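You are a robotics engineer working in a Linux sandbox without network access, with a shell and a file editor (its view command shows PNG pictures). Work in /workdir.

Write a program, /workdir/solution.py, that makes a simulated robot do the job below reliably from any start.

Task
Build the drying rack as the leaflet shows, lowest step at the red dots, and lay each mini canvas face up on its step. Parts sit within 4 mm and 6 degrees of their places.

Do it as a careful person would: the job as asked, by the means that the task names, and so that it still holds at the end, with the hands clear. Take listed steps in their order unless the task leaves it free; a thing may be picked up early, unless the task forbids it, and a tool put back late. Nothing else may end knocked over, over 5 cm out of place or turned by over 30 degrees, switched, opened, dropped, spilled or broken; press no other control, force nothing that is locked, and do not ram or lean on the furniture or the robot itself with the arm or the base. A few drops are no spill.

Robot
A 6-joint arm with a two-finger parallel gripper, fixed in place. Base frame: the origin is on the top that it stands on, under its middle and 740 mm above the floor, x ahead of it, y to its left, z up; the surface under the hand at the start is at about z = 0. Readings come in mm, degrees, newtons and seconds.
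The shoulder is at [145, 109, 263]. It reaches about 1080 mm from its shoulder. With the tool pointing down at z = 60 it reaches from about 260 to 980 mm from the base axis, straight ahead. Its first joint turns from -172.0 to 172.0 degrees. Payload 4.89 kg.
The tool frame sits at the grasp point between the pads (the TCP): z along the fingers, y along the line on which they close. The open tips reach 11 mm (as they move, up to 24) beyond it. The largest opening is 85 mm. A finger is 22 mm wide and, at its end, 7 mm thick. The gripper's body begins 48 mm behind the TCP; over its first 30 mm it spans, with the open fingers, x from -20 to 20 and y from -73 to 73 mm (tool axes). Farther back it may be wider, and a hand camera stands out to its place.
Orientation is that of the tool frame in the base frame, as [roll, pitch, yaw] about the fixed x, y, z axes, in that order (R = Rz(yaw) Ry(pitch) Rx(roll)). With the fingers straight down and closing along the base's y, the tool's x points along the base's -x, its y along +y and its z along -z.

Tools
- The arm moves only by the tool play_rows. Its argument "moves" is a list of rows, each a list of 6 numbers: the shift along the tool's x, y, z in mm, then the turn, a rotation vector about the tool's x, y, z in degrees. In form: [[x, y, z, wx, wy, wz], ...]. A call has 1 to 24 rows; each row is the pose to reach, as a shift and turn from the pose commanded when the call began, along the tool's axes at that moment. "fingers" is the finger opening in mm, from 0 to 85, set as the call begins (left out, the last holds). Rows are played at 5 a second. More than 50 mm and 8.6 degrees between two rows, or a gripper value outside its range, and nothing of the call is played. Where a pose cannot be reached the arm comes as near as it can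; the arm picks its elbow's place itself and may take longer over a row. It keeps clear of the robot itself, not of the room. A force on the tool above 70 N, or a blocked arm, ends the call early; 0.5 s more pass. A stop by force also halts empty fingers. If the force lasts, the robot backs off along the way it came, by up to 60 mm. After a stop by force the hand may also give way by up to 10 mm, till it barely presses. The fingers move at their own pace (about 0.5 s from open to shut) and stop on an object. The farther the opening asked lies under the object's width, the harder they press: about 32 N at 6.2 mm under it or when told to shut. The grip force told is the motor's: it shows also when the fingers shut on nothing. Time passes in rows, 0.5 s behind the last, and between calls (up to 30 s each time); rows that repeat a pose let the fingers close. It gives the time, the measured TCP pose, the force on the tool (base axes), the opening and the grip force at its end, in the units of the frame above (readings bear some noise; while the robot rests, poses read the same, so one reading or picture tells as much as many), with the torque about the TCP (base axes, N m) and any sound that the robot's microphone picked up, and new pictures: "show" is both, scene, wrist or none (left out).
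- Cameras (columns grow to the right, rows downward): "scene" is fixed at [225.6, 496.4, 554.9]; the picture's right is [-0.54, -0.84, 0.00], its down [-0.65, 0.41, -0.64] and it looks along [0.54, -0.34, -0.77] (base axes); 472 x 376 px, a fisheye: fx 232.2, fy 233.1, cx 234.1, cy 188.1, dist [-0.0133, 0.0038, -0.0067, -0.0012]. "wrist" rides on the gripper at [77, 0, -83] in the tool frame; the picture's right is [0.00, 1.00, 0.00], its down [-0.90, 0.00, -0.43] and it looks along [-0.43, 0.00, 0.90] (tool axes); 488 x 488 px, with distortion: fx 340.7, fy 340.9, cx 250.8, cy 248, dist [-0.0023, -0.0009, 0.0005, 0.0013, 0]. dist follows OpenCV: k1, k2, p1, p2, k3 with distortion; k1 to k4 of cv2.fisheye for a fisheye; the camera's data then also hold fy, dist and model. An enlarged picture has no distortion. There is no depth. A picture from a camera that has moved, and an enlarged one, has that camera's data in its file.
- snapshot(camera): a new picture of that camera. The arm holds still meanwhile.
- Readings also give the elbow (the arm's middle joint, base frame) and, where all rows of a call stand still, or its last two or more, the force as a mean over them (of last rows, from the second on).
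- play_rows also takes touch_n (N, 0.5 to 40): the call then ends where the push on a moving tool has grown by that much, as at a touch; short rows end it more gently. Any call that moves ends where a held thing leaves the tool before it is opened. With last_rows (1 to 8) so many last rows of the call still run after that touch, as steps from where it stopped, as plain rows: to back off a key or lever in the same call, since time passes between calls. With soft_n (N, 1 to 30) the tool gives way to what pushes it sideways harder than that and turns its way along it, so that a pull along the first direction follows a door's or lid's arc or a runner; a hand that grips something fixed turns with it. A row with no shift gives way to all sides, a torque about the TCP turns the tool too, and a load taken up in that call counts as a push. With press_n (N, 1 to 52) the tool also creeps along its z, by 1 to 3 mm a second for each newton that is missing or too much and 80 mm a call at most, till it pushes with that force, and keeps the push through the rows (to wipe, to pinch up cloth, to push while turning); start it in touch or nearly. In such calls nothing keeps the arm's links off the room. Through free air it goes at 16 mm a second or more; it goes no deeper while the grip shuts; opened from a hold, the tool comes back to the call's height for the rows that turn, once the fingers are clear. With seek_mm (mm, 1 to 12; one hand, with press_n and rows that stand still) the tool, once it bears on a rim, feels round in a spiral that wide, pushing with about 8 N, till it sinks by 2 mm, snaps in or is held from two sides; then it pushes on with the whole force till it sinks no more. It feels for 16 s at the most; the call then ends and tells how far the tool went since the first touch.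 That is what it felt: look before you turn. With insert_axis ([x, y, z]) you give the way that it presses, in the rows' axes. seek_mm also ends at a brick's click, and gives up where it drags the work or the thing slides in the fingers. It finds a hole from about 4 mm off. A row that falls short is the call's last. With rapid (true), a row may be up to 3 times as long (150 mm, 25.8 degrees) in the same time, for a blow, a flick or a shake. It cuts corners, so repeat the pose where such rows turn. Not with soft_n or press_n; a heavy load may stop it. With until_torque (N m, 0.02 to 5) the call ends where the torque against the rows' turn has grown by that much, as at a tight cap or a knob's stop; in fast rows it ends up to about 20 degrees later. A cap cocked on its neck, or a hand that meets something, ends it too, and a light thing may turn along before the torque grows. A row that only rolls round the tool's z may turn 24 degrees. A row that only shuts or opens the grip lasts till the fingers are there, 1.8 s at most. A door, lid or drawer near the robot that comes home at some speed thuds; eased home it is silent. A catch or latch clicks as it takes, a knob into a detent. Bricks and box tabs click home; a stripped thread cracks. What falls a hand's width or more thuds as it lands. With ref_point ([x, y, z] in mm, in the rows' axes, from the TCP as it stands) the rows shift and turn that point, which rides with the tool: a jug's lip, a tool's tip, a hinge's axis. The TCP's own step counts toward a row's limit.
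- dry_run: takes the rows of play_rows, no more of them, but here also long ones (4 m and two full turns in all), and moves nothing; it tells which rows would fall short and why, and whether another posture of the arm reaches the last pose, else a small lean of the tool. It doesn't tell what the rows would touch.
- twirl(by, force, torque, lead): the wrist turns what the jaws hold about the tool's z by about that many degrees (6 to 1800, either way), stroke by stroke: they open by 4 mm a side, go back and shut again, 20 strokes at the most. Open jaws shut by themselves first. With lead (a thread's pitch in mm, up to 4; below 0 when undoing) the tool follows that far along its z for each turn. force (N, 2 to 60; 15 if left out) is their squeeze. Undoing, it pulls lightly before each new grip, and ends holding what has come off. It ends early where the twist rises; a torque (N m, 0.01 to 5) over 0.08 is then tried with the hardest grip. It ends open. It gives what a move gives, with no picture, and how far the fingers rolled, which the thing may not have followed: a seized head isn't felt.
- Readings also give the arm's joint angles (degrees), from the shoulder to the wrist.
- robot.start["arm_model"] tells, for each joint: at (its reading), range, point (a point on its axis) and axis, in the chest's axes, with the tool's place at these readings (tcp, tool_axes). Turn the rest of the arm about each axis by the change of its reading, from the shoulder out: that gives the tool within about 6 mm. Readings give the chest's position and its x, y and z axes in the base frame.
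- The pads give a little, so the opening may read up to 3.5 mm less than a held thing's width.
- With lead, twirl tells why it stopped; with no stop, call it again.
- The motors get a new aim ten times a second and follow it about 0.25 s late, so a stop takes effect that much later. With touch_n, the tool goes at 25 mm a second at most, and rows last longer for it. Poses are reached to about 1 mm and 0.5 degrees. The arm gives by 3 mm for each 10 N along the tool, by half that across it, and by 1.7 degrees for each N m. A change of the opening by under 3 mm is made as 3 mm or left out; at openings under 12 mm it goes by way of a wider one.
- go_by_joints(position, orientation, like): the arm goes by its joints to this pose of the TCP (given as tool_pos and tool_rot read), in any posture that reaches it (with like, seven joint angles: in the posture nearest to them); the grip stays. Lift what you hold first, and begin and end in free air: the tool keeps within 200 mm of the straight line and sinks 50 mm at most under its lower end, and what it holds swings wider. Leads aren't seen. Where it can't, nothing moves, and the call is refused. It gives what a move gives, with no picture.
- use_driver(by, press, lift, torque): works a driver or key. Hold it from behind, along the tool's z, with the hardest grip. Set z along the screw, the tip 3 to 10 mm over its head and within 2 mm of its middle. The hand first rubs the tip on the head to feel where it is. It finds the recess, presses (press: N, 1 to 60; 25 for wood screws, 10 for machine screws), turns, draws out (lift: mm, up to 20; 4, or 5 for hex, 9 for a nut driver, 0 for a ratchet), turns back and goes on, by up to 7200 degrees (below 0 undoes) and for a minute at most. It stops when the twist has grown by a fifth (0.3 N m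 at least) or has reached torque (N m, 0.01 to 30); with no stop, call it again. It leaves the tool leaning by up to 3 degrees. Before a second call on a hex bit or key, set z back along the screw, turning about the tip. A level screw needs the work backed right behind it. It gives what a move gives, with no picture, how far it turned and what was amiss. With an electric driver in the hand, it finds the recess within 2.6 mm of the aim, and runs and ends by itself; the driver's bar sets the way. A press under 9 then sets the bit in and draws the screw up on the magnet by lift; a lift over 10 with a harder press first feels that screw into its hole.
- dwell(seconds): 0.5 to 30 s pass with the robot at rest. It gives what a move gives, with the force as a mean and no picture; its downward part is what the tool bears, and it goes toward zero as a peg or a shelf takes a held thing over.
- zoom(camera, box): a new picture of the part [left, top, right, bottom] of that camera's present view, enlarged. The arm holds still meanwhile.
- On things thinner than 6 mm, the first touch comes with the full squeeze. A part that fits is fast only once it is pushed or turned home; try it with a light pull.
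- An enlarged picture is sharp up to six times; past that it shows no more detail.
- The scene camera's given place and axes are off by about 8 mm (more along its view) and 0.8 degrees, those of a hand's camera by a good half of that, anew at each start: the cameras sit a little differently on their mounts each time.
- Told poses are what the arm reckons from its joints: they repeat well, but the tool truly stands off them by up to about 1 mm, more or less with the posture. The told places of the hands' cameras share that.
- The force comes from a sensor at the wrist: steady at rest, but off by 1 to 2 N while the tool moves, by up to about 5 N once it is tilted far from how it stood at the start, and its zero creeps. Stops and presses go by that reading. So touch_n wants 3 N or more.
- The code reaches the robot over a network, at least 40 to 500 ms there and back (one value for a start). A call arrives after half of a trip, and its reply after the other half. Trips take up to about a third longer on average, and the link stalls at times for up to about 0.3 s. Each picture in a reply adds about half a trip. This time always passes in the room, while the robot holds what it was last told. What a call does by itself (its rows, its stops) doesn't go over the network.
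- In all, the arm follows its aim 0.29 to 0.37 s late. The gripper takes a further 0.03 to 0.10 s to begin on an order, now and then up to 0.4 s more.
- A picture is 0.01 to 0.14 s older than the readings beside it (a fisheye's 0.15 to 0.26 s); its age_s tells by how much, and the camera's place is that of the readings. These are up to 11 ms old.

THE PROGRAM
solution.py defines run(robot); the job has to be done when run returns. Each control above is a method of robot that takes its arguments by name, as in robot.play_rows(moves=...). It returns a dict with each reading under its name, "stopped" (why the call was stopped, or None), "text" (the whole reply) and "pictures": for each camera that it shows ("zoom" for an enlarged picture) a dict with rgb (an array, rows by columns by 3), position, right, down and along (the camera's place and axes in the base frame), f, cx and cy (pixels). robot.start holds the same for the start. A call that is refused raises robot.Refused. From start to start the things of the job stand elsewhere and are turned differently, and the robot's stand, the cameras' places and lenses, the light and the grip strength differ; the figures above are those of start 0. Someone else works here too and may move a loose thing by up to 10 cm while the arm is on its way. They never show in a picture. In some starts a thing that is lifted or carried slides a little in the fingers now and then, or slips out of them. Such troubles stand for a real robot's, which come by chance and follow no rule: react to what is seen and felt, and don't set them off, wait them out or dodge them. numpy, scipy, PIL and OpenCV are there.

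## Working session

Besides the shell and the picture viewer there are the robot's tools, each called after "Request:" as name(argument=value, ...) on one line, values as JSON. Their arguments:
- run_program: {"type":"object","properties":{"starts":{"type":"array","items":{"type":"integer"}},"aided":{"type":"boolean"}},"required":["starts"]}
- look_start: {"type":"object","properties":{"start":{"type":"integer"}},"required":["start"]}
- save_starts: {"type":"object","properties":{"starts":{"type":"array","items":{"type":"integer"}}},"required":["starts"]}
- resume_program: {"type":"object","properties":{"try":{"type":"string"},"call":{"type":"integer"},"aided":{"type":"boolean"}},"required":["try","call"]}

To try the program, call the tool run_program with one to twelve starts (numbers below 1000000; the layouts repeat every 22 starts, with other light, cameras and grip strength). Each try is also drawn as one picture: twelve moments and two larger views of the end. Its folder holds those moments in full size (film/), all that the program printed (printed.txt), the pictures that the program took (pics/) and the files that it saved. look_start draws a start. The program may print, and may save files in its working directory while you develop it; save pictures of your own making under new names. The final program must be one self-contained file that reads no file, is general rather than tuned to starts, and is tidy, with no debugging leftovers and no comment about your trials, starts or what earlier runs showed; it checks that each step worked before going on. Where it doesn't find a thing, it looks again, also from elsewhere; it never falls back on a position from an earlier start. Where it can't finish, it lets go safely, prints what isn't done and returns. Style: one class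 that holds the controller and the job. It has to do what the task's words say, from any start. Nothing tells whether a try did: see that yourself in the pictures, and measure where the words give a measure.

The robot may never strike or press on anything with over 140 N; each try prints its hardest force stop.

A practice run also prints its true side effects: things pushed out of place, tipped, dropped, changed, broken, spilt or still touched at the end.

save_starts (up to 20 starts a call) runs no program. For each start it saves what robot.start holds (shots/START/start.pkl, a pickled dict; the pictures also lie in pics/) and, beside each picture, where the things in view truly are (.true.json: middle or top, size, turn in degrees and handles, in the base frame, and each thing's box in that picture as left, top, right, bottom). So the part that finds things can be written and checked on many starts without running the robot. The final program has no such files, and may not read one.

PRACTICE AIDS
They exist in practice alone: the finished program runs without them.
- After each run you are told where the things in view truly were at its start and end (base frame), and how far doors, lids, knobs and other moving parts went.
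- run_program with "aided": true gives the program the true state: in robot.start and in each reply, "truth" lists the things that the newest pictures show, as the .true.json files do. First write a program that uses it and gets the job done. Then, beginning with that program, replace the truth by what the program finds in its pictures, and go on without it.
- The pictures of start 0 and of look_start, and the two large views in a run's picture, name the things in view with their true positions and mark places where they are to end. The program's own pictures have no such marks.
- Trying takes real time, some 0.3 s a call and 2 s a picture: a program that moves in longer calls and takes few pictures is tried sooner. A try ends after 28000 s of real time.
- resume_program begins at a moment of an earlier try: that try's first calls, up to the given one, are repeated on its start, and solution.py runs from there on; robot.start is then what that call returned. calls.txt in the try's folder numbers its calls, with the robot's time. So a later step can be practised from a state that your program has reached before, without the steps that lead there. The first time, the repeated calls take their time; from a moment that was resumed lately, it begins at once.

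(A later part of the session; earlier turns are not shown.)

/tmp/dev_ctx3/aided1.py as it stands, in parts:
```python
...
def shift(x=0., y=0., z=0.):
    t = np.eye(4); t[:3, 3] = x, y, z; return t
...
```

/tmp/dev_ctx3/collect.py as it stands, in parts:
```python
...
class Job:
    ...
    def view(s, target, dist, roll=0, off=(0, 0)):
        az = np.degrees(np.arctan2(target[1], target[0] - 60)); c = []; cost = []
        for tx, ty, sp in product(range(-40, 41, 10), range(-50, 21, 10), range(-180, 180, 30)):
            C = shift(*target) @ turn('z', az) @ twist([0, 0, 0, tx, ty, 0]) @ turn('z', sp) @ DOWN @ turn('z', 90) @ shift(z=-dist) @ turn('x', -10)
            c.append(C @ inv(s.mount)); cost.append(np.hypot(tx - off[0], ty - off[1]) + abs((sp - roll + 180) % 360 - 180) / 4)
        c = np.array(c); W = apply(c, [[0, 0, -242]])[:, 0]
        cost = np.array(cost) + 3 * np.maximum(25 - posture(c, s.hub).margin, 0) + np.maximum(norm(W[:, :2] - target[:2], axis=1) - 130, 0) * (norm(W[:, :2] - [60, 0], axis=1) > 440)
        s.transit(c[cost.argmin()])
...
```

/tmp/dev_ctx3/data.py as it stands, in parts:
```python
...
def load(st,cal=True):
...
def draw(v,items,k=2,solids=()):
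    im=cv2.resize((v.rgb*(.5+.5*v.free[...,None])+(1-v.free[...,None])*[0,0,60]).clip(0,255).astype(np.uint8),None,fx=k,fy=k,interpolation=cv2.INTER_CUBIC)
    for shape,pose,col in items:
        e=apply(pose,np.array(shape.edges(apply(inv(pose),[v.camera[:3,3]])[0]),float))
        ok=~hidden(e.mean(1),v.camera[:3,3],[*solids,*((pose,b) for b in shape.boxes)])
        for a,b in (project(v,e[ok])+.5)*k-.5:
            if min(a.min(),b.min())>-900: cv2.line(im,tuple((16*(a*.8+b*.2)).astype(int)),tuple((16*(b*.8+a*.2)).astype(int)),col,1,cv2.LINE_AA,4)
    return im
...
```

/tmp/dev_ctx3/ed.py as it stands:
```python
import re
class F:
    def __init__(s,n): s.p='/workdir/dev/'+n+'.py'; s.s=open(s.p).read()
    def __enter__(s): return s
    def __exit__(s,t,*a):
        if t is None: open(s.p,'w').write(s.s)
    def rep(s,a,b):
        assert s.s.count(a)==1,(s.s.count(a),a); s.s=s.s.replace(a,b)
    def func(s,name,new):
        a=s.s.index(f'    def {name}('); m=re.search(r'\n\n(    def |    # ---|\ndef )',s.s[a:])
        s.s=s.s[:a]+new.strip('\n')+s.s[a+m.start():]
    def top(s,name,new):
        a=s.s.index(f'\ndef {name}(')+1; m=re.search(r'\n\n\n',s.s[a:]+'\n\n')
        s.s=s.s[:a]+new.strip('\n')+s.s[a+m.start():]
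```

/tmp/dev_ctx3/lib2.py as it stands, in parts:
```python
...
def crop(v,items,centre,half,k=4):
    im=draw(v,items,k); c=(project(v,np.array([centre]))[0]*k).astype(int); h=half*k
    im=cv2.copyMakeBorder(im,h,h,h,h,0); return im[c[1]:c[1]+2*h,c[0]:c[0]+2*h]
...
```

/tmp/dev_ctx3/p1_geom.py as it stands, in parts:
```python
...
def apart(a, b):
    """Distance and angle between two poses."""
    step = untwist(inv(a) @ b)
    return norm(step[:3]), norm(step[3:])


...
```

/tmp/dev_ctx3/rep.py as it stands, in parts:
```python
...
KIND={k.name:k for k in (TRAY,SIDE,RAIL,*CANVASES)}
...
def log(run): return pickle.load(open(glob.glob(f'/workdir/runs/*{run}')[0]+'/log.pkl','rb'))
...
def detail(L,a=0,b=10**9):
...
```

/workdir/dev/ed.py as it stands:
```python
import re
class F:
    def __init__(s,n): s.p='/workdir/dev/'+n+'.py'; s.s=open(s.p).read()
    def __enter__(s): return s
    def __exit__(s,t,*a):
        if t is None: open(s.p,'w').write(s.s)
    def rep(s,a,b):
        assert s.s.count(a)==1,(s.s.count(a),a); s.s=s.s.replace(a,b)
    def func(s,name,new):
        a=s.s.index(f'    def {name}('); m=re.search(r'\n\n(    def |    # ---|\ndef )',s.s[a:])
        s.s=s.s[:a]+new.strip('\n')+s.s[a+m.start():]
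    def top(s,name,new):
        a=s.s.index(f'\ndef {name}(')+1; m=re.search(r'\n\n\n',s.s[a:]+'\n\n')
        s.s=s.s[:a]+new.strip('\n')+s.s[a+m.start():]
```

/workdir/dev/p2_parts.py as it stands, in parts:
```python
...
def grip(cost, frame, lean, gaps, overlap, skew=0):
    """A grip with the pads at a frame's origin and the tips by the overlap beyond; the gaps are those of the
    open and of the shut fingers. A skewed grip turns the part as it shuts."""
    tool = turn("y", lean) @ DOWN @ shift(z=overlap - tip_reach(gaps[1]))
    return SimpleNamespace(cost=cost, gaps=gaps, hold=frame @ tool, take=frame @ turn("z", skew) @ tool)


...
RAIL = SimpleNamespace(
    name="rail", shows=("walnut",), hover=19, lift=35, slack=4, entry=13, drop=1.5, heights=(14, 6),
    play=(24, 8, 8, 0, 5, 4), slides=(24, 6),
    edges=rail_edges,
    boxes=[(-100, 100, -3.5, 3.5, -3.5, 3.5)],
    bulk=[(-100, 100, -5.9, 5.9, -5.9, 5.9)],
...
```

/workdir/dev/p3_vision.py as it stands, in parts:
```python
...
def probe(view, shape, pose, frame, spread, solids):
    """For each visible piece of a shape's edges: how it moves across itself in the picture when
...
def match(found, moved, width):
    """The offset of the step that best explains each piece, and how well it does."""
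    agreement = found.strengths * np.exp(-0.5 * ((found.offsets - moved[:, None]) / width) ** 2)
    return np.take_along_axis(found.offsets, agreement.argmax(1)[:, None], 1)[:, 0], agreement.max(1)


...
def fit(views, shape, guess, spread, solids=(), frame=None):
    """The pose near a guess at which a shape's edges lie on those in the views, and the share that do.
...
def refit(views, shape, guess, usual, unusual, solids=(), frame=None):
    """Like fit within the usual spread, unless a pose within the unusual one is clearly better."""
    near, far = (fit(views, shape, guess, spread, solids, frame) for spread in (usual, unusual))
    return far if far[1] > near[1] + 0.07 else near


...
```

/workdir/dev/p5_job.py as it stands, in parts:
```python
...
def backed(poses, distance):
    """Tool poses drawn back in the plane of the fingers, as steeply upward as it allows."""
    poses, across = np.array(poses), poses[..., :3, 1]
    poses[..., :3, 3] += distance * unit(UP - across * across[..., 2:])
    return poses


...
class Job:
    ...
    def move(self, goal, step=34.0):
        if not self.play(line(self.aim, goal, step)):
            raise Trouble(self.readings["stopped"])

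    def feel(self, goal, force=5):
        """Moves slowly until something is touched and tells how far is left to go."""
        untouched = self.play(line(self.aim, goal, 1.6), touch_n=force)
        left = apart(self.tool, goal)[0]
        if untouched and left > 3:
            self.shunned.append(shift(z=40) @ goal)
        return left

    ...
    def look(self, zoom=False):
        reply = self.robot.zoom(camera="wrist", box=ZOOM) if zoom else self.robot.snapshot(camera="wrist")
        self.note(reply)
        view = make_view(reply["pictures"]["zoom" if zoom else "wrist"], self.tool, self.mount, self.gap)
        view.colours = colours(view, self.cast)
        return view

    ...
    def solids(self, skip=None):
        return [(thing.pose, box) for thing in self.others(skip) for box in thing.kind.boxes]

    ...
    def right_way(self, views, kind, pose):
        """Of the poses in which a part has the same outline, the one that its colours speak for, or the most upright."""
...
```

```bash
cd /workdir && python3 dev/rep.py b 033 | cut -c1-600; cat > /tmp/t3.py <<'E'
exec(open('/workdir/dev/lib2.py').read())
L=log('033_start34'); last=None
for i,e in enumerate(L):
    if 'truth' in e:
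        g=[t[1:4] for t in e['truth'] if 'green' in t[0]]
        if g and g!=last: print(i,e['f'],e['t'],g,e['tool'][:3,3]); last=g
k=[i for i,e in enumerate(L) if e['f']=='do'][-4]
detail(L,k)
E
python3 /tmp/t3.py | cut -c1-200
```

```text
033_start22 t983 rack(310, 67, 0) [ 0.6 -0.2  0.4 -0.1] | tray.. z-1.5 | side.. z-0.8 | side.. z-0.5 | rail.. z-0.1 | rail... z-0.1 | rail.. z-0.7 | rail.. z-0.4 | rail.. z-0.1 | rail.. z-0.5 | gree. (hand q0.47/0.74 [0.6 -0.6 -0.6 p-2.3 y0.1]). z-1.0 | mage. (hand q0.59/0.78 [-0.2 -0.3 0.6 p-0.5 y-0.4]). z-0.3 | viol <<658 the violet canvas is not where it was')>> | viol rec.. z-0.2
033_start23 t884 rack(310, -133, 0) [-0.1  0.1  0.2  0. ] | tray.. z-1.6 | side.... z7.7 <<256 >> | side... z11.8 | side.. z-0.7 | rail.. z-0.5 | rail.. z-0.2 | rail.. z-0.7 | rail.. z-0.3 | rail.. z-0.6 | rail.. z-0.6 | gree.. z-0.1 | mage.. z-0.3 | viol.. z-0.7
033_start24 t815 rack(313, 125, 45) [ 0.1  0.1 -0.1  0. ] | tray.. z0.6 | side.. z10.9 | side.. z0.0 | rail.. z-0.0 | rail.. z-0.4 | rail.. z0.3 | rail.. z-0.3 | rail.. z0.3 | rail.. z-0.1 | gree.. z0.2 | mage.. z-0.1 | viol.. z-0.1
033_start26 t832 rack(310, 67, 0) [ 0.  -0.2  0.2 -0.2] | tray.. z0.7 | side.. z12.2 | side.. z-0.9 | rail.. z0.5 | rail.. z0.1 | rail.. z0.6 | rail.. z0.5 | rail.. z0.7 | rail.. z0.2 | gree.. z0.1 | mage.. z0.3 | viol.. z-0.0
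033_start27 t759 rack(384, 55, 45) [-0.2 -0.4  0.3  0. ] | tray.. z0.1 | side.. z-0.1 | side.. z11.0 | rail.. z0.2 | rail.. z-0.4 | rail.. z-0.8 | rail.. z0.1 | rail.. z-0.4 | rail.. z-0.5 | gree.. z-0.2 | mage.. z-0.0 | viol.. z0.2
033_start31 t802 rack(313, 125, 45) [ 0.1  0.4  0.4 -0. ] | tray.. z0.7 | side. (hand q0.44/0.58 [-3.3 0.2 3.2 p2.3 y-0.1]). z9.8 | side.. z-0.8 | rail.. z-1.4 | rail.. z0.2 | rail.. z-0.4 | rail.. z0.4 | rail.. z-0.1 | rail.. z0.1 | gree.. z0.3 | mage. (hand q0.55/0.71 [0.0 0.5 0.0 p-0.1 y-0.1]). z0.1 | viol.. z0.2
033_start32 t1038 rack(313, 125, 45) [ 0.2 -0.1 -0.1  0. ] | tray.. z0.9 | side.. z-0.8 | side. (hand q0.00/0.00 [0.4 -0.0 -0.8 p0.0 y0.5]). z-0.6 | rail.. z-0.6 | rail.. z-0.3 | rail.. z-0.3 | rail.. z-0.9 | rail.. z0.7 | rail!16 rec.. z-1.0 | gree.. z-0.5 | mage. <<722 ere is no clear way')>> | mage. z-0.1.. z-0.7 | viol. <<796 the violet canvas slipped out')>> | viol rec.. z-1.4
033_start33 t978 rack(313, 125, 45) [0.5 0.1 0.2 0.1] | tray.. z-1.6 | side. (hand q0.33/0.46 [-2.7 -0.6 0.7 p2.7 y0.1]). z9.4 | side.. z-0.8 | rail.. z-0.6 | rail.. z-0.9 | rail. <<382 the rail slipped out')>> | rail rec.. z-0.9 | rail.. z-0.3 | rail.. z-0.3 | rail.. z-0.1 | gree <<642 the green canvas is not where it was')>> | gree rec. (hand q0.17/0.65 [0.6 0.5 -0.6 p-0.6 y0.4]) <<698 the green canvas slid in the fingers')>> | gree. z-1.2.. z-0.1 | mage. (hand q0.52/0.70 [-0.4 -0.3 -1.3 p-0.7 y0.3]). z-0.8 | viol.. z-1.3
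033_start34 t808 rack(310, 67, 0) [-0.1 -0.1  0.3 -0.1] | tray.. z1.0 | side.. z-0.4 | side.. z-0.9 | rail.. z-0.4 | rail.. z-0.6 | rail.. z0.1 | rail.. z-0.1 | rail.. z-0.3 | rail.. z-0.5 | gree.. z0.4 | mage.. z0.0 | viol.. z0.1
033_start39 t1016 rack(267, -172, -45) [-0.9 -0.1 -0.3 -0.1] | tray.... z-0.3 | side.. z-0.3 | side.. z3.5 | rail.. z0.5 | rail.. z0.4 | rail.. z-0.9 | rail.. z-1.2 | rail.. z-0.9 | rail.. z0.6 | gree <<586 the green canvas is not where it was')>> | gree rec.. z-0.1 | mage.. z-0.9 | viol. <<725 the violet canvas is not where it was')>> | viol rec.. z-2.0
0 play 1.9 [([353.0, -368.0, 9.0], -93.0, 0)] [386.6 214.3 379.9]
559 play 643.0 [([353.0, -428.0, 9.0], -92.0, 0)] [ 353.  -345.3   79.6]
566 play 653.0 [([353.0, -429.0, 9.0], -92.0, 0)] [ 356.1 -344.6   25.5]
567 play 655.5 [([353.0, -428.0, 43.0], -92.0, 0)] [ 355.8 -344.1   59.8]
574 play 665.5 [([238.0, 5.0, 126.0], -90.0, 0)] [238.3  89.1 143.3]
580 play 667.9 [([239.0, 5.0, 103.0], -89.0, 1)] [238.5  88.9 118. ]
581 play 670.6 [([239.0, 4.0, 93.0], -89.0, 1)] [238.2  88.7 108.3]
583 play 672.2 [([239.0, 4.0, 91.0], -89.0, 0)] [238.2  88.6 108.2]
533 DO t622 call 314 cpu3 
543  fit rail [69, 70] q0.61 moved [ 0.  -0.  -0.1  0.   0.  -0.1] [0.1 0.0 0.3 p0.0 y-0.3]
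544  fit rail [69, 70] q0.61 moved [ 0.1 -0.  -0.1  0.   0.2 -0.1] [0.2 0.0 0.2 p0.2 y-0.2]
545  fit rail [69, 70] q0.64 moved [ 0.3  0.3 -0.  -0.   0.  -0.1] [0.4 0.4 0.3 p0.0 y-0.2]
546  fit rail [69, 70] q0.64 moved [ 0.4  0.3  0.  -0.   0.2 -0.1] [0.5 0.4 0.3 p0.2 y-0.2]
547  fit rail [69, 70] q0.66 moved [0.3 0.4 0.  0.  0.1 0. ] [0.2 0.5 0.3 p0.0 y-0.1]
548  fit rail [69, 70] q0.66 moved [ 0.3  0.4 -0.  -0.   0.2  0. ] [0.2 0.5 0.3 p0.2 y-0.1]
549  fit rail [69, 70] q0.70 moved [-0.   0.6 -0.2  0.   0.  -0.2] [-0.2 0.7 0.1 p-0.0 y-0.3]
550  fit rail [69, 70] q0.70 moved [-0.   0.6 -0.3 -0.   0.  -0.2] [-0.1 0.7 0.0 p0.0 y-0.4]
551  fit rail [69, 70] q0.71 moved [-0.1  0.  -0.2  0.   0.  -0.2] [-0.4 0.1 0.1 p0.0 y-0.3]
552  fit rail [69, 70] q0.70 moved [-0.1  0.  -0.3  0.   0.1 -0.2] [-0.4 0.0 -0.0 p0.1 y-0.3]
553  fit rail [69, 70] q0.65 moved [-0.1  0.4 -0.2 -0.  -0.1 -0.3] [-0.4 0.4 0.1 p-0.1 y-0.5]
554  fit rail [69, 70] q0.66 moved [-0.2  0.4 -0.2  0.  -0.3 -0.3] [-0.5 0.4 0.1 p-0.4 y-0.4]
556 PLAN green canvas True grip [-22.6   0.  -16.6   0.   33.    0. ] to [238.   67.1  91.7   0.   -0.   89.9] cpu1
557  play {'fingers': 61} left [-0.1  0.1 -0.1] gap 61.6 [-1.6, 0.6, -0.4]  
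563  fit green canvas [71] q0.41 moved [ 1.9 -3.   0.   0.   0.   0.6] [61.3 -0.3 -0.5 p-0.0 y-0.4]
565  play {'touch_n': 5} left [-0.3 -0.5  0.3] gap 61.6 [0.7, 1.4, 0.3]  
566  play {'fingers': 43.8} left [-0.3 -0.4  0.4] gap 51.3 [0.9, 1.7, 0.2]  
570  fit green canvas [72] q0.50 moved [-0.1 -0.3  0.2  0.   0.   0. ] [61.3 0.0 0.3 p-0.1 y-0.4]
571  fit green canvas [72] q0.54 moved [ 4.1 -0.3  0.2  0.   0.4  0.1] [65.5 0.0 0.4 p0.3 y-0.4]
577  fit green canvas [73] q0.46 moved [ 0.2 -0.  -0.5  0.1 -0.1  0.2] [61.7 -0.1 0.4 p-0.1 y-0.1]
578  fit green canvas [73] q0.54 moved [ 1.9  0.  -0.2  0.1 -1.5  0.2] [63.3 -0.1 0.7 p-1.5 y-0.1]
581  play {'touch_n': 5} left [0.2 0.4 5.5] gap 51.3 [0.9, 1.4, -0.3] stopped in row 10: the force on the tool 
582 SEAT t671 call 336 cpu0  True [0.3 0.4 0.4]
583  play {'fingers': 61} left [ 0.  -0.1 -0.1] gap 60.7 [0.7, 1.2, -0.7]  
595  fit green canvas [74, 75] q0.42 moved [ 0.7 -0.1  0.   0.  -0.   0.6] [63.8 -0.2 0.7 p-0.0 y-0.6]
596  fit green canvas [74, 75] q0.45 moved [ 1.5  0.6  0.  -0.   0.   1.4] [64.6 0.6 0.7 p-0.0 y0.3]
598 DO t683 call 344 cpu3 
599 PLAN magenta canvas True grip [  0.    0.  -13.9   0.    0.    0. ] to [310.   66.9 121.7   0.   -0.   89.9] cpu1
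600  play {'fingers': 61} left [0.  0.  0.1] gap 60.7 [-0.6, 1.1, -1.1]  
606  fit magenta canvas [76] q0.62 moved [-0.  -0.   0.   0.  -0.   0.4] [-0.6 0.1 -0.5 p-0.0 y0.2]
608  play {'touch_n': 5} left [-0.3  0.4  0.2] gap 60.7 [-0.6, -0.1, -0.4]  
609  play {'fingers': 43.8} left [-0.3 -0.5  0.3] gap 50.8 [0.0, 0.1, -0.2]  
613  fit magenta canvas [77] q0.69 moved [-0.   0.2  0.2  0.  -0.   0.1] [-0.3 -0.1 0.4 p0.2 y0.0]
614  fit magenta canvas [77] q0.69 moved [-0.   0.2  0.2  0.   0.   0.1] [-0.3 -0.1 0.4 p0.2 y0.0]
620  fit magenta canvas [78] q0.69 moved [-0.   0.1 -0.1  0.  -0.1 -0.1] [-0.8 0.3 0.2 p-0.0 y-0.5]
621  fit magenta canvas [78] q0.69 moved [-0.   0.  -0.5  0.  -0.5 -0. ] [-0.8 0.2 -0.2 p-0.4 y-0.4]
624  play {'touch_n': 5} left [1.1 0.3 5. ] gap 50.8 [-0.2, 0.1, -0.1] stopped in row 10: the force on the tool 
625 SEAT t740 call 363 cpu0  True [1.1 0.2 0. ]
626  play {'fingers': 61} left [-1.2  0.   0.2] gap 60.7 [0.5, -0.2, -1.0]  
638  fit magenta canvas [79, 80] q0.62 moved [ 0.3 -1.  -0.   0.  -0.  -0.3] [0.2 0.1 0.7 p-0.0 y-0.4]
639  fit magenta canvas [79, 80] q0.62 moved [ 0.3 -1.  -0.   0.  -0.  -0.3] [0.2 0.1 0.7 p-0.0 y-0.5]
641 DO t752 call 371 cpu9 
642 PLAN violet canvas True grip [  0.    0.  -13.9   0.    0.    0. ] to [382.   66.7 151.7   0.   -0.   89.9] cpu1
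643  play {'fingers': 61} left [-0.1  0.1  0. ] gap 60.7 [-1.7, 1.2, -0.9]  
649  fit violet canvas [81] q0.65 moved [ 0.1 -0.1  0.   0.   0.  -0.3] [0.5 -0.1 -0.5 p0.0 y-0.6]
651  play {'touch_n': 5} left [0.1 0.3 0.1] gap 60.7 [0.1, -0.2, 0.0]  
652  play {'fingers': 43.8} left [0.1 0.3 0.3] gap 51.3 [0.4, 0.1, -0.7]  
656  fit violet canvas [82] q0.73 moved [-0.2 -0.2  0.2 -0.   0.  -0.2] [-0.2 0.6 0.1 p0.2 y-0.7]
657  fit violet canvas [82] q0.73 moved [-0.2 -0.2  0.2 -0.   0.1 -0.2] [-0.2 0.6 0.2 p0.3 y-0.7]
663  fit violet canvas [83] q0.75 moved [-0.   0.2  0.1  0.  -0.1 -0.2] [-0.5 0.3 0.2 p-0.4 y-0.4]
664  fit violet canvas [83] q0.75 moved [-0.   0.2  0.1 -0.  -0.1 -0.2] [-0.5 0.3 0.1 p-0.5 y-0.4]
667  play {'touch_n': 5} left [ 0.2 -0.4  5.1] gap 51.3 [-0.2, -0.2, 0.2] stopped in row 11: the force on the tool 
668 SEAT t789 call 388 cpu0  True [ 0.3 -0.4  0.1]
669  play {'fingers': 61} left [ 0.   0.  -0.1] gap 60.7 [0.0, -0.4, -0.6]  
681  fit violet canvas [84, 85] q0.69 moved [-0.1 -0.  -0.   0.  -0.  -0. ] [-0.4 -0.0 0.7 p-0.0 y-0.1]
682  fit violet canvas [84, 85] q0.69 moved [-0.1 -0.  -0.   0.  -0.   0. ] [-0.4 -0.0 0.7 p-0.0 y-0.1]
684 DO t801 call 396 cpu3 
694  fit green canvas [86, 87] q0.45 moved [ 1.2  0.2  0.   0.  -0.   0.9] [64.3 0.2 0.7 p-0.0 y-0.3]
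695  fit green canvas [86, 87] q0.47 moved [ 1.3  0.8  0.  -0.   0.   1.5] [64.4 0.7 0.7 p-0.0 y0.4]
696  fit magenta canvas [86, 87] q0.65 moved [ 0.3 -0.9 -0.   0.  -0.  -0.3] [0.2 0.1 0.7 p-0.0 y-0.4]
697  fit magenta canvas [86, 87] q0.65 moved [ 0.3 -0.9 -0.   0.  -0.  -0.3] [0.2 0.1 0.7 p-0.0 y-0.4]
698  fit violet canvas [86, 87] q0.68 moved [-0.3 -0.1 -0.   0.   0.   0. ] [-0.6 -0.1 0.7 p-0.0 y-0.1]
699  fit violet canvas [86, 87] q0.68 moved [-0.3 -0.1 -0.   0.   0.   0. ] [-0.6 -0.1 0.7 p-0.0 y-0.1]
```

```bash
cd /workdir && cat > /tmp/e.py <<'E'
import sys; sys.path.insert(0,'/workdir/dev')
from ed import F
with F('p3_vision') as f:
    f.rep('''def calibrate(''','''def further_along(views, shape, pose, solids):
    """The pose, or one elsewhere along the shape's length where the long edges fit as well and the ends clearly better."""
    def support(one):
        probes = [probe(view, shape, one, one, 0, solids) for view in views]
        return sum((match(found, np.zeros(len(found.slopes)), 1.2)[1] - 0.35).sum() for found in probes)

    guess = max((pose @ shift(x) for x in range(-104, 105, 4) if abs(x) > 4), key=support)
    other = fit(views, shape, guess, (5, 1.5, 0, 0, 0, 1), solids)[0]
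    further_along.gain = support(other) - support(pose), apart(pose, other)[0]
    return other if support(other) > support(pose) + 1 and apart(pose, other)[0] > 4 else pose


def calibrate(''')
E
python3 /tmp/e.py; cat > dev/t_along.py <<'E'
exec(open('/workdir/dev/lib2.py').read())
import time
from multiprocessing import Pool
def one(run):
    L=log(run); out=[]; rnd=np.random.default_rng(1); V={}
    for i,e in enumerate(L):
        if e['f']!='fit' or e['kind']=='other': continue
        kind=KIND[e['kind']]; sp=tuple(e['spread'])
        pre=sp==(2.7,2.7,0,0,0,1.5); rev=len(e['views'])==2 and np.allclose(sp,np.minimum(kind.play,(2,2,.7,.5,.4,1)))
        if not(pre or rev) or e['q']<.35: continue
        if kind is RAIL and rnd.random()>.3: continue
        vs=[V.get(n) or V.setdefault(n,view(L,n)) for n in e['views']]
        t=time.time(); further_along(vs,kind,e['pose'],e['solids']); t=time.time()-t
        out.append((run,i,e['kind'][-4:],pre,0,e['q'],*further_along.gain,t))
        for s in rnd.choice([-90,-60,-35,-20,-14,-8,8,14,20,35,60,90],2,replace=False):
            g=e['pose']@shift(s)
            if pre: p,q=fit(vs,kind,g,sp,e['solids'],shift(*g[:3,3]))
            else: p,q=refit(vs,kind,g,sp,kind.play,e['solids'])
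            if q<.35*pre or apart(p,e['pose'])[0]<4: continue
            o=further_along(vs,kind,p,e['solids']); out.append((run,i,e['kind'][-4:],pre,s,q,*further_along.gain,apart(o,e['pose'])[0]))
    return out
if __name__=='__main__':
    runs=[d.split('/')[-1] for d in sorted(glob.glob('/workdir/runs/033*'))]
    R=sum(Pool(2).map(one,runs),[]); pickle.dump(R,open('/tmp/along.pkl','wb'))
    for k in ('tray','side','rail','nvas'):
        for pre in (True,False):
            T=[r for r in R if r[2]==k and r[3]==pre and r[4]==0]; S=[r for r in R if r[2]==k and r[3]==pre and r[4]!=0]
            print(k,'pre' if pre else 'rev','true n',len(T),'top gains',sorted([(round(r[6],1),round(r[7])) for r in T if r[7]>4])[::-1][:4],'t%.1f'%np.mean([r[8] for r in T]))
            print('     slid n',len(S),'low gains',sorted([(round(r[6],1),r[4],round(r[5],2)) for r in S])[:7],'wrong',sum(r[8]>4 for r in S))
E
time OMP_NUM_THREADS=1 python3 dev/t_along.py | sed 's/np.float64//g; s/np.int64//g'
```

```text
tray pre true n 10 top gains [((-7.1), 9), ((-7.8), 9), ((-9.2), 10), ((-9.2), 9)] t0.3
     slid n 7 low gains [((7.1), (-8), (0.4)), ((7.7), (-8), (0.45)), ((9.2), (8), (0.42)), ((9.4), (-8), (0.47)), ((11.4), (-8), (0.37)), ((11.4), (-8), (0.42)), ((11.5), (-8), (0.38))] wrong 0
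tray rev true n 10 top gains [((-40.1), 21), ((-41.7), 19), ((-42.1), 20), ((-43.3), 22)] t0.6
     slid n 20 low gains [((52.6), (-90), (0.32)), ((52.9), (-90), (0.38)), ((53.5), (-90), (0.35)), ((56.0), (60), (0.29)), ((56.9), (-90), (0.29)), ((57.0), (-90), (0.3)), ((57.2), (-90), (0.23))] wrong 0
side pre true n 21 top gains [((-4.1), 7), ((-5.4), 8), ((-6.7), 7), ((-8.0), 24)] t0.4
     slid n 37 low gains [((0.6), (90), (0.37)), ((1.4), (90), (0.35)), ((1.5), (90), (0.37)), ((10.2), (35), (0.49)), ((10.4), (35), (0.51)), ((10.7), (-20), (0.4)), ((11.2), (-20), (0.47))] wrong 3
side rev true n 20 top gains [((-38.4), 32), ((-41.3), 32), ((-43.2), 32), ((-43.3), 32)] t0.7
     slid n 23 low gains [((-1.7), (60), (0.3)), ((8.0), (60), (0.2)), ((48.7), (35), (0.31)), ((49.4), (-20), (0.45)), ((51.8), (-20), (0.29)), ((52.9), (-20), (0.3)), ((53.2), (-14), (0.36))] wrong 2
rail pre true n 19 top gains [((-5.5), 83), ((-5.7), 93), ((-7.4), 51), ((-7.7), 36)] t0.3
     slid n 26 low gains [((-0.3), (-8), (0.38)), ((2.0), (-20), (0.38)), ((7.8), (35), (0.37)), ((8.0), (-20), (0.35)), ((8.1), (90), (0.41)), ((8.9), (35), (0.37)), ((9.6), (-8), (0.38))] wrong 2
rail rev true n 42 top gains [((-16.3), 52), ((-28.6), 6), ((-28.7), 11), ((-30.2), 7)] t0.6
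     slid n 21 low gains [((20.3), (60), (0.39)), ((39.6), (60), (0.48)), ((45.0), (-60), (0.34)), ((46.3), (90), (0.39)), ((46.4), (-60), (0.28)), ((46.9), (60), (0.3)), ((49.8), (-60), (0.33))] wrong 0
nvas pre true n 34 top gains [((10.3), 62), ((-1.1), 17), ((-2.9), 5), ((-3.7), 9)] t0.2
     slid n 67 low gains [((0.0), (-14), (0.5)), ((0.7), (-35), (0.64)), ((0.8), (-35), (0.51)), ((1.3), (-90), (0.64)), ((2.9), (14), (0.5)), ((3.6), (-14), (0.51)), ((3.8), (-14), (0.53))] wrong 7
nvas rev true n 62 top gains [((18.5), 63), ((16.6), 64), ((-2.4), 8), ((-3.3), 8)] t0.5
     slid n 105 low gains [((-6.9), (-8), (0.59)), ((-5.1), (-8), (0.52)), ((-1.1), (-8), (0.59)), ((-1.0), (-8), (0.51)), ((1.5), (8), (0.59)), ((3.4), (8), (0.57)), ((3.6), (14), (0.49))] wrong 16
real	3m35.470s
user	6m2.942s
sys	0m0.710s
```

```bash
cd /workdir && cat > /tmp/e.py <<'E'
import sys; sys.path.insert(0,'/workdir/dev')
from ed import F
with F('p3_vision') as f:
    f.rep('''    guess = max((pose @ shift(x) for x in range(-104, 105, 4) if abs(x) > 4), key=support)
    other = fit(views, shape, guess, (5, 1.5, 0, 0, 0, 1), solids)[0]
''','''    guess = max((pose @ shift(way * x) for way in (-1, 1) for x in np.r_[4:24, 24:105:4]), key=support)
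    other = fit(views, shape, guess, (4, 1.5, 0, 0, 0, 1), solids)[0]
''')
    f.rep("apart(pose, other)[0] > 4","apart(pose, other)[0] > 3")
E
python3 /tmp/e.py; sed -i "s/if r\[7\]>4\]/if r[7]>3]/; s/'wrong',sum(r\[8\]>4 for r in S))/'wrong',[(r[0][4:],r[1],r[4],round(r[6],1),round(r[8])) for r in S if r[8]>4])/; s/if kind is RAIL and rnd.random()>.3: continue/if kind not in CANVASES and rnd.random()>.15: continue/" dev/t_along.py; time OMP_NUM_THREADS=1 python3 dev/t_along.py | sed 's/np.float64//g; s/np.int64//g'
```

```text
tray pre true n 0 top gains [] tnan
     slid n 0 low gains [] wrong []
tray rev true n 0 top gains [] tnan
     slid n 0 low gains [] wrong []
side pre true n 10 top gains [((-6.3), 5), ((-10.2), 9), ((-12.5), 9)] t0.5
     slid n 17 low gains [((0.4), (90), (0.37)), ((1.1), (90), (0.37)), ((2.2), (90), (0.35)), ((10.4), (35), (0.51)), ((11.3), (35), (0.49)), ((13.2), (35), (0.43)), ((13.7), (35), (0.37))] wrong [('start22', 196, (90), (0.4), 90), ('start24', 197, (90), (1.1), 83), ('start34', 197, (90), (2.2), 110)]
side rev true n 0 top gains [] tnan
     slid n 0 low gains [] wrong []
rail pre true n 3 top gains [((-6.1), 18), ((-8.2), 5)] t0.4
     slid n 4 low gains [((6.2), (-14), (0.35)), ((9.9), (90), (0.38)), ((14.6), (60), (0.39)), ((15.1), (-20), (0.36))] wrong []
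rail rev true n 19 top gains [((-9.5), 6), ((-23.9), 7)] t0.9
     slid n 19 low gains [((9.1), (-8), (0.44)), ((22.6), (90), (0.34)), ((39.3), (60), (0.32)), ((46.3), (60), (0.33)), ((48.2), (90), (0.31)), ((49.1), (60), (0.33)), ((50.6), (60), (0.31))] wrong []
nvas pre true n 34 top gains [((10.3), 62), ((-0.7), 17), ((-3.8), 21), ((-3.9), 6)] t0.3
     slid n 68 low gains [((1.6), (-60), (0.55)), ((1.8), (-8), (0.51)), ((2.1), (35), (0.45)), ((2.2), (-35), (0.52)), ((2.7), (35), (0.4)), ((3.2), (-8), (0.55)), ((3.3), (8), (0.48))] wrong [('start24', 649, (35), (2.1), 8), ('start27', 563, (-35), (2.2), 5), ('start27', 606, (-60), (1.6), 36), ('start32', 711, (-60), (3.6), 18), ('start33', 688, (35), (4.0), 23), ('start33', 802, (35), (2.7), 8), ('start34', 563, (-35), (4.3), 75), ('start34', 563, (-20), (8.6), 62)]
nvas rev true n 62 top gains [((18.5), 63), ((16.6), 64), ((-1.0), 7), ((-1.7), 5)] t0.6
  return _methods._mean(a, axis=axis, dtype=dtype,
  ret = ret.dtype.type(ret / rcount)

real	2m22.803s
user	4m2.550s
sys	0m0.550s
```

```bash
cd /workdir && cat > /tmp/a.py <<'E'
exec(open('/workdir/dev/lib2.py').read())
R=pickle.load(open('/tmp/along.pkl','rb'))
T=sorted([r for r in R if r[2]=='nvas' and r[4]==0 and r[6]<5 and r[7]>3],key=lambda r:-r[6])
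print([(r[0][4:],r[1],r[3],round(r[6],1),round(r[7])) for r in T[:14]])
ims=[]
for r in [r for r in T if not r[3]][:2]:
    L=log(r[0]); e=L[r[1]]
    for n in e['views']: ims.append(crop(view(L,n),[(KIND[e['kind']],e['pose'],(255,255,0))],e['pose'][:3,3],125,2))
for r in [r for r in T if r[3]][:2]:
    L=log(r[0]); e=L[r[1]]; ims.append(cv2.resize(draw(view(L,e['views'][0]),[(KIND[e['kind']],e['pose'],(255,255,0))],1),(500,500)))
cv2.imwrite('/tmp/o.png',np.vstack([np.hstack(ims[:3]),np.hstack(ims[3:])])[...,::-1])
E
python3 /tmp/a.py | sed 's/np.float64//g'
```

```text
[('start33', 688, True, (-0.7), 17), ('start23', 669, False, (-1.0), 7), ('start22', 601, False, (-1.7), 5), ('start23', 768, False, (-1.8), 7), ('start22', 749, False, (-1.9), 5), ('start39', 816, False, (-2.0), 6), ('start23', 712, False, (-2.0), 6), ('start32', 848, False, (-2.6), 7), ('start39', 664, False, (-2.7), 6), ('start27', 694, False, (-2.7), 8), ('start32', 772, False, (-2.8), 6), ('start23', 770, False, (-2.8), 6), ('start33', 748, False, (-3.3), 6), ('start27', 595, False, (-3.6), 8)]
```

View /tmp/o.png

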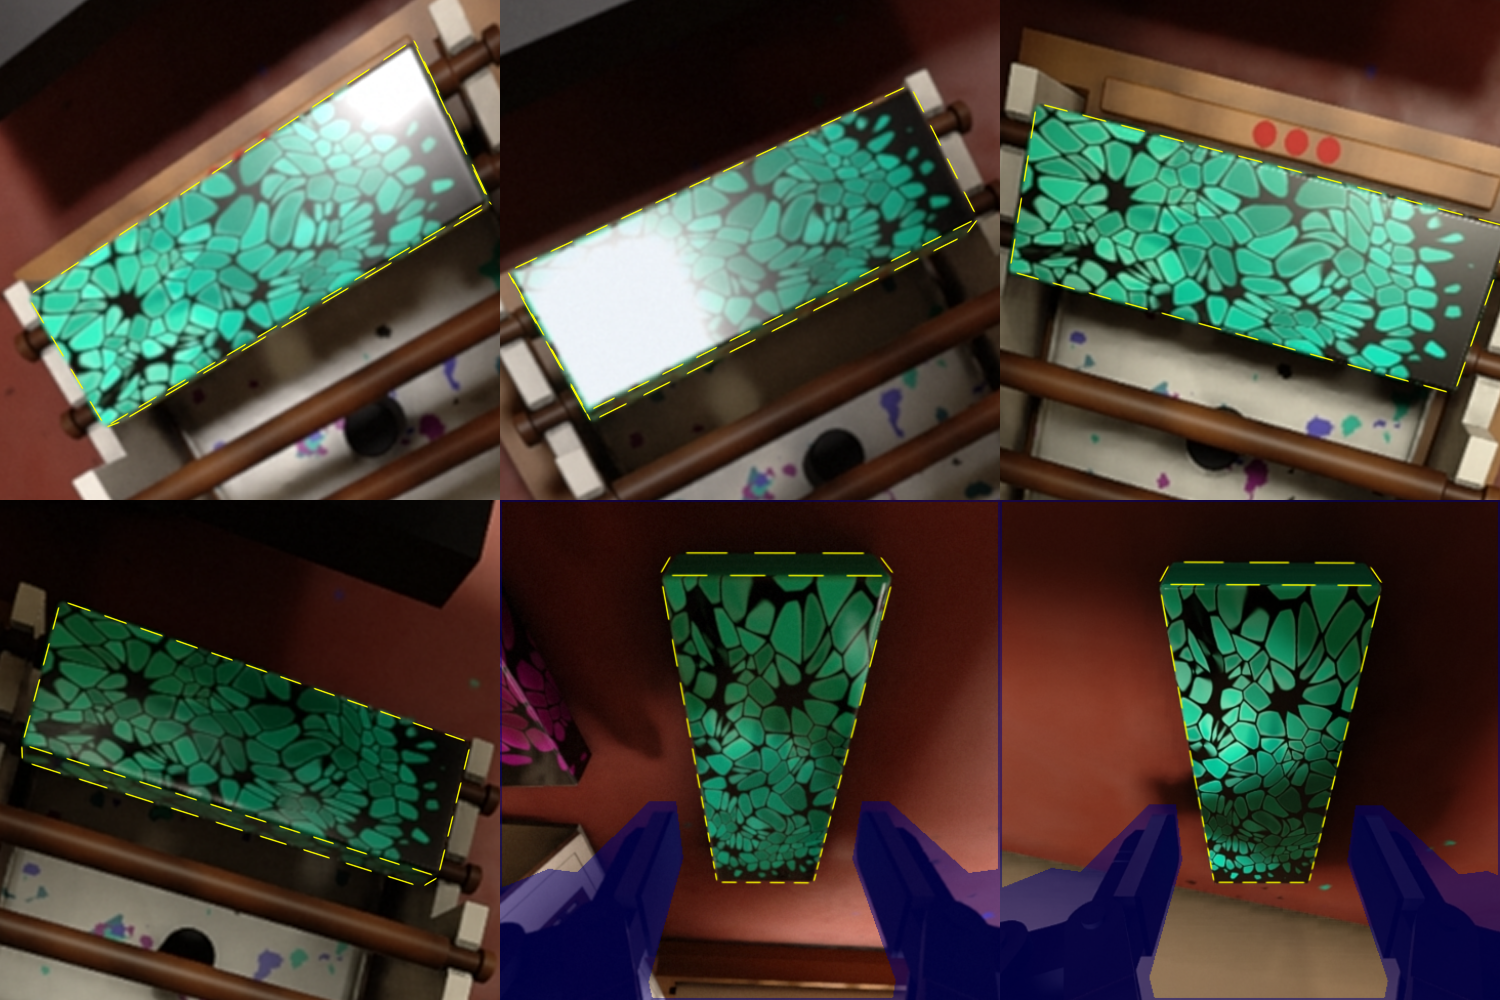

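```bash
cd /workdir && cat > /tmp/e.py <<'E'
import sys; sys.path.insert(0,'/workdir/dev')
from ed import F
with F('p3_vision') as f:
    f.rep("    further_along.gain = support(other) - support(pose), apart(pose, other)[0]\n","")
    f.rep("support(other) > support(pose) + 1 and","support(other) > support(pose) + 1.2 * len(views) and")
with F('p5_job') as f:
    f.rep("            return self.right_way(views, kind, pose)\n        return None","            return self.right_way(views, kind, further_along(views, kind, pose, solids))\n        return None")
    f.rep('''        pose, quality = fit([self.look()], kind, thing.pose, (2.7, 2.7, 0, 0, 0, 1.5), self.solids(thing),
                            frame=shift(*thing.pose[:3, 3]))
        if quality > 0.35:
            thing.pose = pose
            self.move(backed(pose @ grip.take, kind.hover), 8)
        if quality > 0.35 and self.feel(pose @ grip.take) < 1.5:
''','''        views, solids = [self.look()], self.solids(thing)
        pose, quality = fit(views, kind, thing.pose, (2.7, 2.7, 0, 0, 0, 1.5), solids, shift(*thing.pose[:3, 3]))
        there = quality > 0.35 and further_along(views, kind, pose, solids) is pose
        if there:
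            thing.pose = pose
            self.move(backed(pose @ grip.take, kind.hover), 8)
        if there and self.feel(pose @ grip.take) < 1.5:
''')
E
python3 /tmp/e.py; cat > /tmp/t4.py <<'E'
exec(open('/workdir/dev/lib2.py').read())
for d in sorted(glob.glob('/workdir/runs/033*')):
    L=log(d.split('/')[-1]); q=[e['q'] for e in L if e['f']=='fit' and tuple(e['spread'])==(4,4,0,0,0,1.5)]
    print(d[-7:],np.round(np.sort(q)[[0,1,len(q)//2,-1]]*100),end='; ')
E
python3 /tmp/t4.py; echo; python3 dev/rep.py 033_start32 240 275 | cut -c1-190;  python3 dev/rep.py 033_start32 525 580 | cut -c1-330 | grep -v "fit rail \[.*,.*,"; python3 dev/rep.py 033_start32 703 745 | cut -c1-250
```

```text
start22 [59. 59. 65. 76.]; start23 [61. 69. 71. 75.]; start24 [61. 65. 68. 76.]; start26 [65. 65. 69. 76.]; start27 [67. 68. 71. 76.]; start31 [66. 66. 68. 74.]; start32 [54. 57. 61. 68.]; start33 [54. 58. 64. 70.]; start34 [63. 64. 69. 77.]; start39 [44. 46. 50. 65.]; 
251  fit side [36, 37] q0.56 moved [-0.1  0.3 -0.1 -0.1 -0.1  0. ] [0.2 -0.1 -0.3 p-0.1 y0.1]
252  fit side [36, 37] q0.56 moved [ 0.1 -0.1 -0.2 -0.3 -0.2 -0. ] [0.4 -0.5 -0.4 p-0.2 y0.0]
254 DO t239 call 137 cpu2 
255 PLAN side True grip [-10.5   0.  -82.    0.    6.    0. ] to [250.9 187.3  12.9   0.   -0.   45. ] cpu1
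256  play {'fingers': 22} left [-0.1  0.1  0.1] gap 22.5 [0.3, 0.3, 0.2]  
262  fit side [38] q0.55 moved [ 0.6  0.   0.  -0.  -0.   0.1] [0.2 -0.5 -0.0 p-0.0 y0.2]
264  play {'touch_n': 5} left [0.5 0.3 0.3] gap 22.5 [-0.4, 0.5, 0.1]  
265  play {'fingers': 2} left [0.5 0.2 0.3] gap 9.2 [-0.1, 0.9, 0.6]  
269  fit side [39] q0.39 moved [-0.4  0.2 -0.7 -0.  -0.1 -0. ] [0.4 0.2 -0.8 p0.0 y0.5]
270  fit side [39] q0.43 moved [-1.3  0.2 -1.4 -0.   0.8 -0. ] [-0.5 0.2 -1.4 p0.9 y0.5]
271  fit side [39] q0.18 moved [-30.8   0.2  -7.6  -0.1   6.6   0. ] [73.2 0.9 12.6 p-73.3 y0.5]
272  fit side [39] q0.20 moved [ 7.5 -0.3 17.9  0.   8.6  0.1] [48.9 0.1 39.9 p-51.3 y0.7]
273  fit side [39] q0.26 moved [13.5 -0.4 12.   0.1  0.3  0.2] [46.7 0.0 27.2 p-39.6 y0.8]
274  fit side [39] q0.33 moved [-11.5   0.4   8.7   0.   13.5   0.1] [9.5 0.4 5.1 p-6.4 y0.7]
541  short would fall short: row 10, 11, 12, 13, 14 (row 10: the arm would meet the robot's body; short by 6.0 mm and 7.0 degrees; no clear posture reaches the last pose from here; it does with the tool turned by [9.0, 12.0, 0.0] degrees about the base axes)
557 TRAVEL t592 call 324 cpu0 NoWay('there is no clear way')
562  hunt [68, 69, 70, 71, 72, 73] [array([116.4, 421.6,  98.1]), array([ 91.2, 448.8,  28.7]), array([409.6, 532.3,  77.7])]
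579  hunt [74, 75, 76, 77] [array([ 93.5, 450.6,  11.3])]
703 DO t766 call 399 cpu2 
704 PLAN magenta canvas True grip [  0.    0.  -13.9   0.    0.    0. ] to [313.2 125.1 121.3   0.   -0.  135. ] cpu1
705  play {'fingers': 61} left [-0.1  0.1  0. ] gap 61.1 [-0.1, 0.3, -0.3]  
711  fit magenta canvas [90] q0.64 moved [-0.5  0.5  0.   0.   0.   0.1] [-0.5 0.3 -0.5 p0.0 y-0.4]
713  play {'touch_n': 5} left [-0.6  0.5 -0.6] gap 61.1 [-0.3, 0.0, 0.4]  
714  play {'fingers': 43.8} left [-0.6  0.4 -0.3] gap 51.2 [-0.3, 0.4, 0.1]  
718  fit magenta canvas [91] q0.64 moved [-0.1  0.1  0.1 -0.   0.1 -0. ] [-0.1 0.2 0.1 p-0.1 y-0.6]
719  fit magenta canvas [91] q0.65 moved [-0.1  0.1  0.4 -0.   0.4  0. ] [-0.2 0.2 0.4 p0.2 y-0.6]
721 TRAVEL t794 call 411 cpu21 NoWay('there is no clear way')
722 DO t794 call 411 cpu21 NoWay('there is no clear way')
724  fit magenta canvas [92] q0.65 moved [-0.1  0.1  0.2 -0.   0.2  0. ] [-0.2 0.2 0.3 p0.1 y-0.6]
725  fit magenta canvas [92] q0.66 moved [-0.   0.1  0.3 -0.   0.3  0. ] [-0.2 0.2 0.4 p0.2 y-0.6]
728  play {'touch_n': 5} left [-0.2 -0.   4.9] gap 50.8 [-0.1, 0.1, 1.4] stopped in row 11: the force on the tool 
729 SEAT t820 call 414 cpu0  True [-0.2 -0.1 -0.1]
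730  play {'fingers': 61} left [0. 0. 0.] gap 61.1 [0.0, -0.2, 0.2]  
733 PLAN magenta canvas True grip [   0.     0.   -13.9   -0.    -0.  -180. ] to [313.2 125.1 121.3   0.   -0.  135. ] cpu1
734  play {'fingers': 61} left [-0.1 -0.  -0.2] gap 61.1 [-0.6, 0.5, -0.4]  
740  fit magenta canvas [93] q0.64 moved [-1.1 -0.2 -0.  -0.   0.   0.1] [-1.4 0.1 -0.6 p0.1 y0.5]
742  play {'touch_n': 5} left [0.4 0.  0.4] gap 61.1 [0.2, 0.6, 0.2]  
743  play {'fingers': 43.8} left [ 0.5 -0.1  0.6] gap 50.8 [0.3, 0.8, 2.2]  
```

```bash
cd /workdir && python3 dev/rep.py 033_start23 188 310 | cut -c1-170; python3 - <<'E'
exec(open('/workdir/dev/lib2.py').read())
L=log('033_start23'); last=None
for i,e in enumerate(L[:310]):
    if 'truth' in e:
        g=[t[1:] for t in e['truth'] if 'stepped' in t[0] and t[1][1]<-100]
        if g and g!=last: print(i,e['f'],g); last=g
E
```

```text
189 DO t181 call 105 cpu2 
190 PLAN side True grip [-10.   0. -82.   0.   0.   0.] to [ 310.  -220.9   13.1    0.    -0.     0. ] cpu1
191  play {'fingers': 22} left [0.  0.1 0. ] gap 22.1 [-0.8, 0.2, 2.3]  
197  fit side [29] q0.61 moved [-1.5  0.   0.   0.  -0.   0. ] [-2.3 -0.1 0.0 p-0.0 y0.3]
199  play {'touch_n': 5} left [ 0.4 -0.2  0.3] gap 22.1 [0.0, 0.4, 0.3]  
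200  play {'fingers': 2} left [ 0.4 -0.2  0.3] gap 8.8 [-1.4, 0.3, 2.6]  
204  fit side [30] q0.56 moved [-0.5  0.1  0.   0.   0.1  0. ] [-2.3 -0.3 0.1 p0.2 y0.4]
205  fit side [30] q0.57 moved [-2.1  0.1  0.4  0.   0.9  0. ] [-3.9 -0.3 0.5 p1.0 y0.4]
211  fit side [31] q0.52 moved [-0.   0.1 -0.   0.1  0.  -0. ] [-2.2 -0.3 0.9 p0.2 y-0.1]
212  fit side [31] q0.53 moved [-1.1  0.1 -0.6  0.1  1.1 -0.1] [-3.3 -0.3 0.3 p1.2 y-0.2]
215  play {'touch_n': 5} left [-0.4  0.2 18.3] gap 8.8 [-1.4, 0.8, -0.6] stopped in row 9: the force on the tool  
218  fit side [32] q0.54 moved [-0.2  0.1 -0.2  0.1  0.2 -0.1] [-2.1 0.4 1.3 p0.4 y-0.2]
219  fit side [32] q0.55 moved [-0.3  0.1 -0.4  0.1  0.3 -0.1] [-2.2 0.4 1.2 p0.5 y-0.2]
222  play {'touch_n': 5} left [-0.2 -0.1 18.2] gap 8.8 [-0.5, -0.2, -1.0] stopped in row 10: the force on the tool 
225  fit side [33] q0.53 moved [ 0.6 -0.  -0.5  0.1 -0.6 -0.1] [-0.7 -0.1 3.5 p-0.6 y-0.2]
226  fit side [33] q0.53 moved [ 0.6  0.  -0.6  0.1 -0.5 -0.1] [-0.8 -0.0 3.4 p-0.5 y-0.2]
229  play {'touch_n': 5} left [ 0.5 -0.4 12.8] gap 8.8 [-0.4, -0.1, 0.1] stopped in row 12: the force on the tool 
230 SEAT t234 call 129 cpu0  True [ 2.2 -0.3  7.7]
231  play {'fingers': 22} left [0.1 0.  0. ] gap 22.4 [-0.2, -0.1, 0.4]  
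243  fit side [34, 35] q0.33 moved [ 2.   0.2  0.1 -0.2  0.1 -0. ] [-1.0 0.2 0.2 p0.1 y-0.0]
244  fit side [34, 35] q0.57 moved [ 7.8  0.4  7.   0.2 -4.5 -0.2] [4.8 0.4 7.1 p-4.5 y-0.1]
253  fit side [34, 35, 36, 37] q0.26 moved [ 0.9  0.3  0.3  0.4 -0.1 -0.2] [-2.1 0.3 0.4 p-0.1 y-0.1]
254  fit side [34, 35, 36, 37] q0.54 moved [ 7.9  0.1  7.7  0.2 -4.5 -0.1] [4.9 0.2 7.8 p-4.6 y-0.1]
256 DO t254 call 143 cpu4 
257 PLAN side True grip [ -10.    0.  -82.   -0.   -0. -180.] to [ 310.  -220.9   13.1    0.    -0.     0. ] cpu1
258  play {'fingers': 22} left [ 0.  -0.1  0.1] gap 22.4 [-0.1, -1.7, 1.0]  
264  fit side [38] q0.57 moved [ 1.5  0.2 -0.1 -0.   0.  -0. ] [6.4 0.4 7.8 p-4.6 y-0.1]
266  play {'touch_n': 5} left [ 0.1 -0.4  0.4] gap 22.4 [-0.5, 0.5, 0.5]  
267  play {'fingers': 2} left [ 0.  -0.4  0.4] gap 8.8 [-0.4, 0.4, 0.6]  
271  fit side [39] q0.63 moved [ 1.  -0.1  0.3 -0.  -0.   0.1] [7.3 -0.3 8.4 p-4.6 y-0.0]
272  fit side [39] q0.55 moved [ 9.2 -0.1 -9.3 -0.1 -6.9  0.1] [16.3 -0.3 -0.5 p-11.5 y-0.0]
278  fit side [40] q0.61 moved [ 0.9 -0.1  0.1 -0.   0.1  0.1] [2.5 0.4 1.2 p0.1 y0.1]
279  fit side [40] q0.57 moved [ 4.2 -0.1 -3.2 -0.1 -2.3  0. ] [5.8 0.4 -2.1 p-2.2 y0.0]
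282  play {'touch_n': 5} left [ 0.1  0.5 18.2] gap 8.8 [0.1, 0.1, -1.7] stopped in row 9: the force on the tool  
285  fit side [41] q0.57 moved [-2.9  0.   0.1 -0.   1.6  0. ] [-0.4 -0.1 3.4 p1.8 y0.0]
286  fit side [41] q0.51 moved [ 2.9  0.1 -4.1 -0.  -0.7 -0. ] [5.4 -0.0 -0.8 p-0.6 y-0.0]
289  play {'touch_n': 5} left [ 0.2  0.3 16.8] gap 8.8 [0.0, 0.0, -0.9] stopped in row 11: the force on the tool 
290 SEAT t301 call 164 cpu0  True [-0.1  0.4 11.8]
291  play {'fingers': 22} left [ 0.  -0.2  0.1] gap 22.4 [-0.4, -0.1, -0.2]  
303  fit side [42, 43] q0.55 moved [ 0.   0.5  0.1  0.  -0.1 -0. ] [0.0 0.6 0.1 p-0.1 y-0.0]
304  fit side [42, 43] q0.55 moved [ 0.4  0.5  0.3 -0.  -0.4 -0. ] [0.4 0.5 0.4 p-0.4 y0.0]
306 DO t318 call 173 cpu3 
307 PLAN side True grip [-10.5   0.  -82.    0.    6.    0. ] to [309.9 -44.9  13.2   0.   -0.    0. ] cpu0
308  play {'fingers': 22} left [0.1 0.  0. ] gap 22.4 [-0.8, -0.1, 2.0]  
208 play [([312.0, -221.0, 128.0], -90.0, 0, [63.0, 192.0])]
214 play [([312.0, -221.0, 99.0], -90.0, 1, [34.0, 164.0])]
215 play [([311.0, -221.0, 90.0], -90.0, 1, [24.0, 156.0])]
216 play [([312.0, -221.0, 127.0], -90.0, 1, [62.0, 192.0])]
221 play [([312.0, -221.0, 100.0], -90.0, 1, [34.0, 165.0])]
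222 play [([312.0, -221.0, 90.0], -90.0, 2, [22.0, 158.0])]
223 play [([312.0, -221.0, 127.0], -90.0, 2, [59.0, 195.0])]
228 play [([314.0, -221.0, 99.0], -90.0, 2, [33.0, 166.0])]
229 play [([313.0, -221.0, 85.0], -90.0, 4, [13.0, 157.0])]
268 play [([313.0, -221.0, 135.0], -90.0, 4, [63.0, 207.0])]
270 look [([313.0, -220.0, 135.0], -90.0, 4, [63.0, 207.0])]
275 play [([308.0, -221.0, 127.0], -90.0, 0, [62.0, 191.0])]
281 play [([307.0, -221.0, 99.0], -90.0, 0, [35.0, 164.0])]
282 play [([307.0, -221.0, 90.0], -90.0, 2, [23.0, 158.0])]
283 play [([307.0, -221.0, 127.0], -90.0, 2, [60.0, 195.0])]
288 play [([308.0, -221.0, 100.0], -90.0, 0, [35.0, 164.0])]
289 play [([309.0, -221.0, 89.0], -90.0, 2, [21.0, 157.0])]
291 play [([310.0, -221.0, 77.0], -90.0, 0, [13.0, 141.0])]
```

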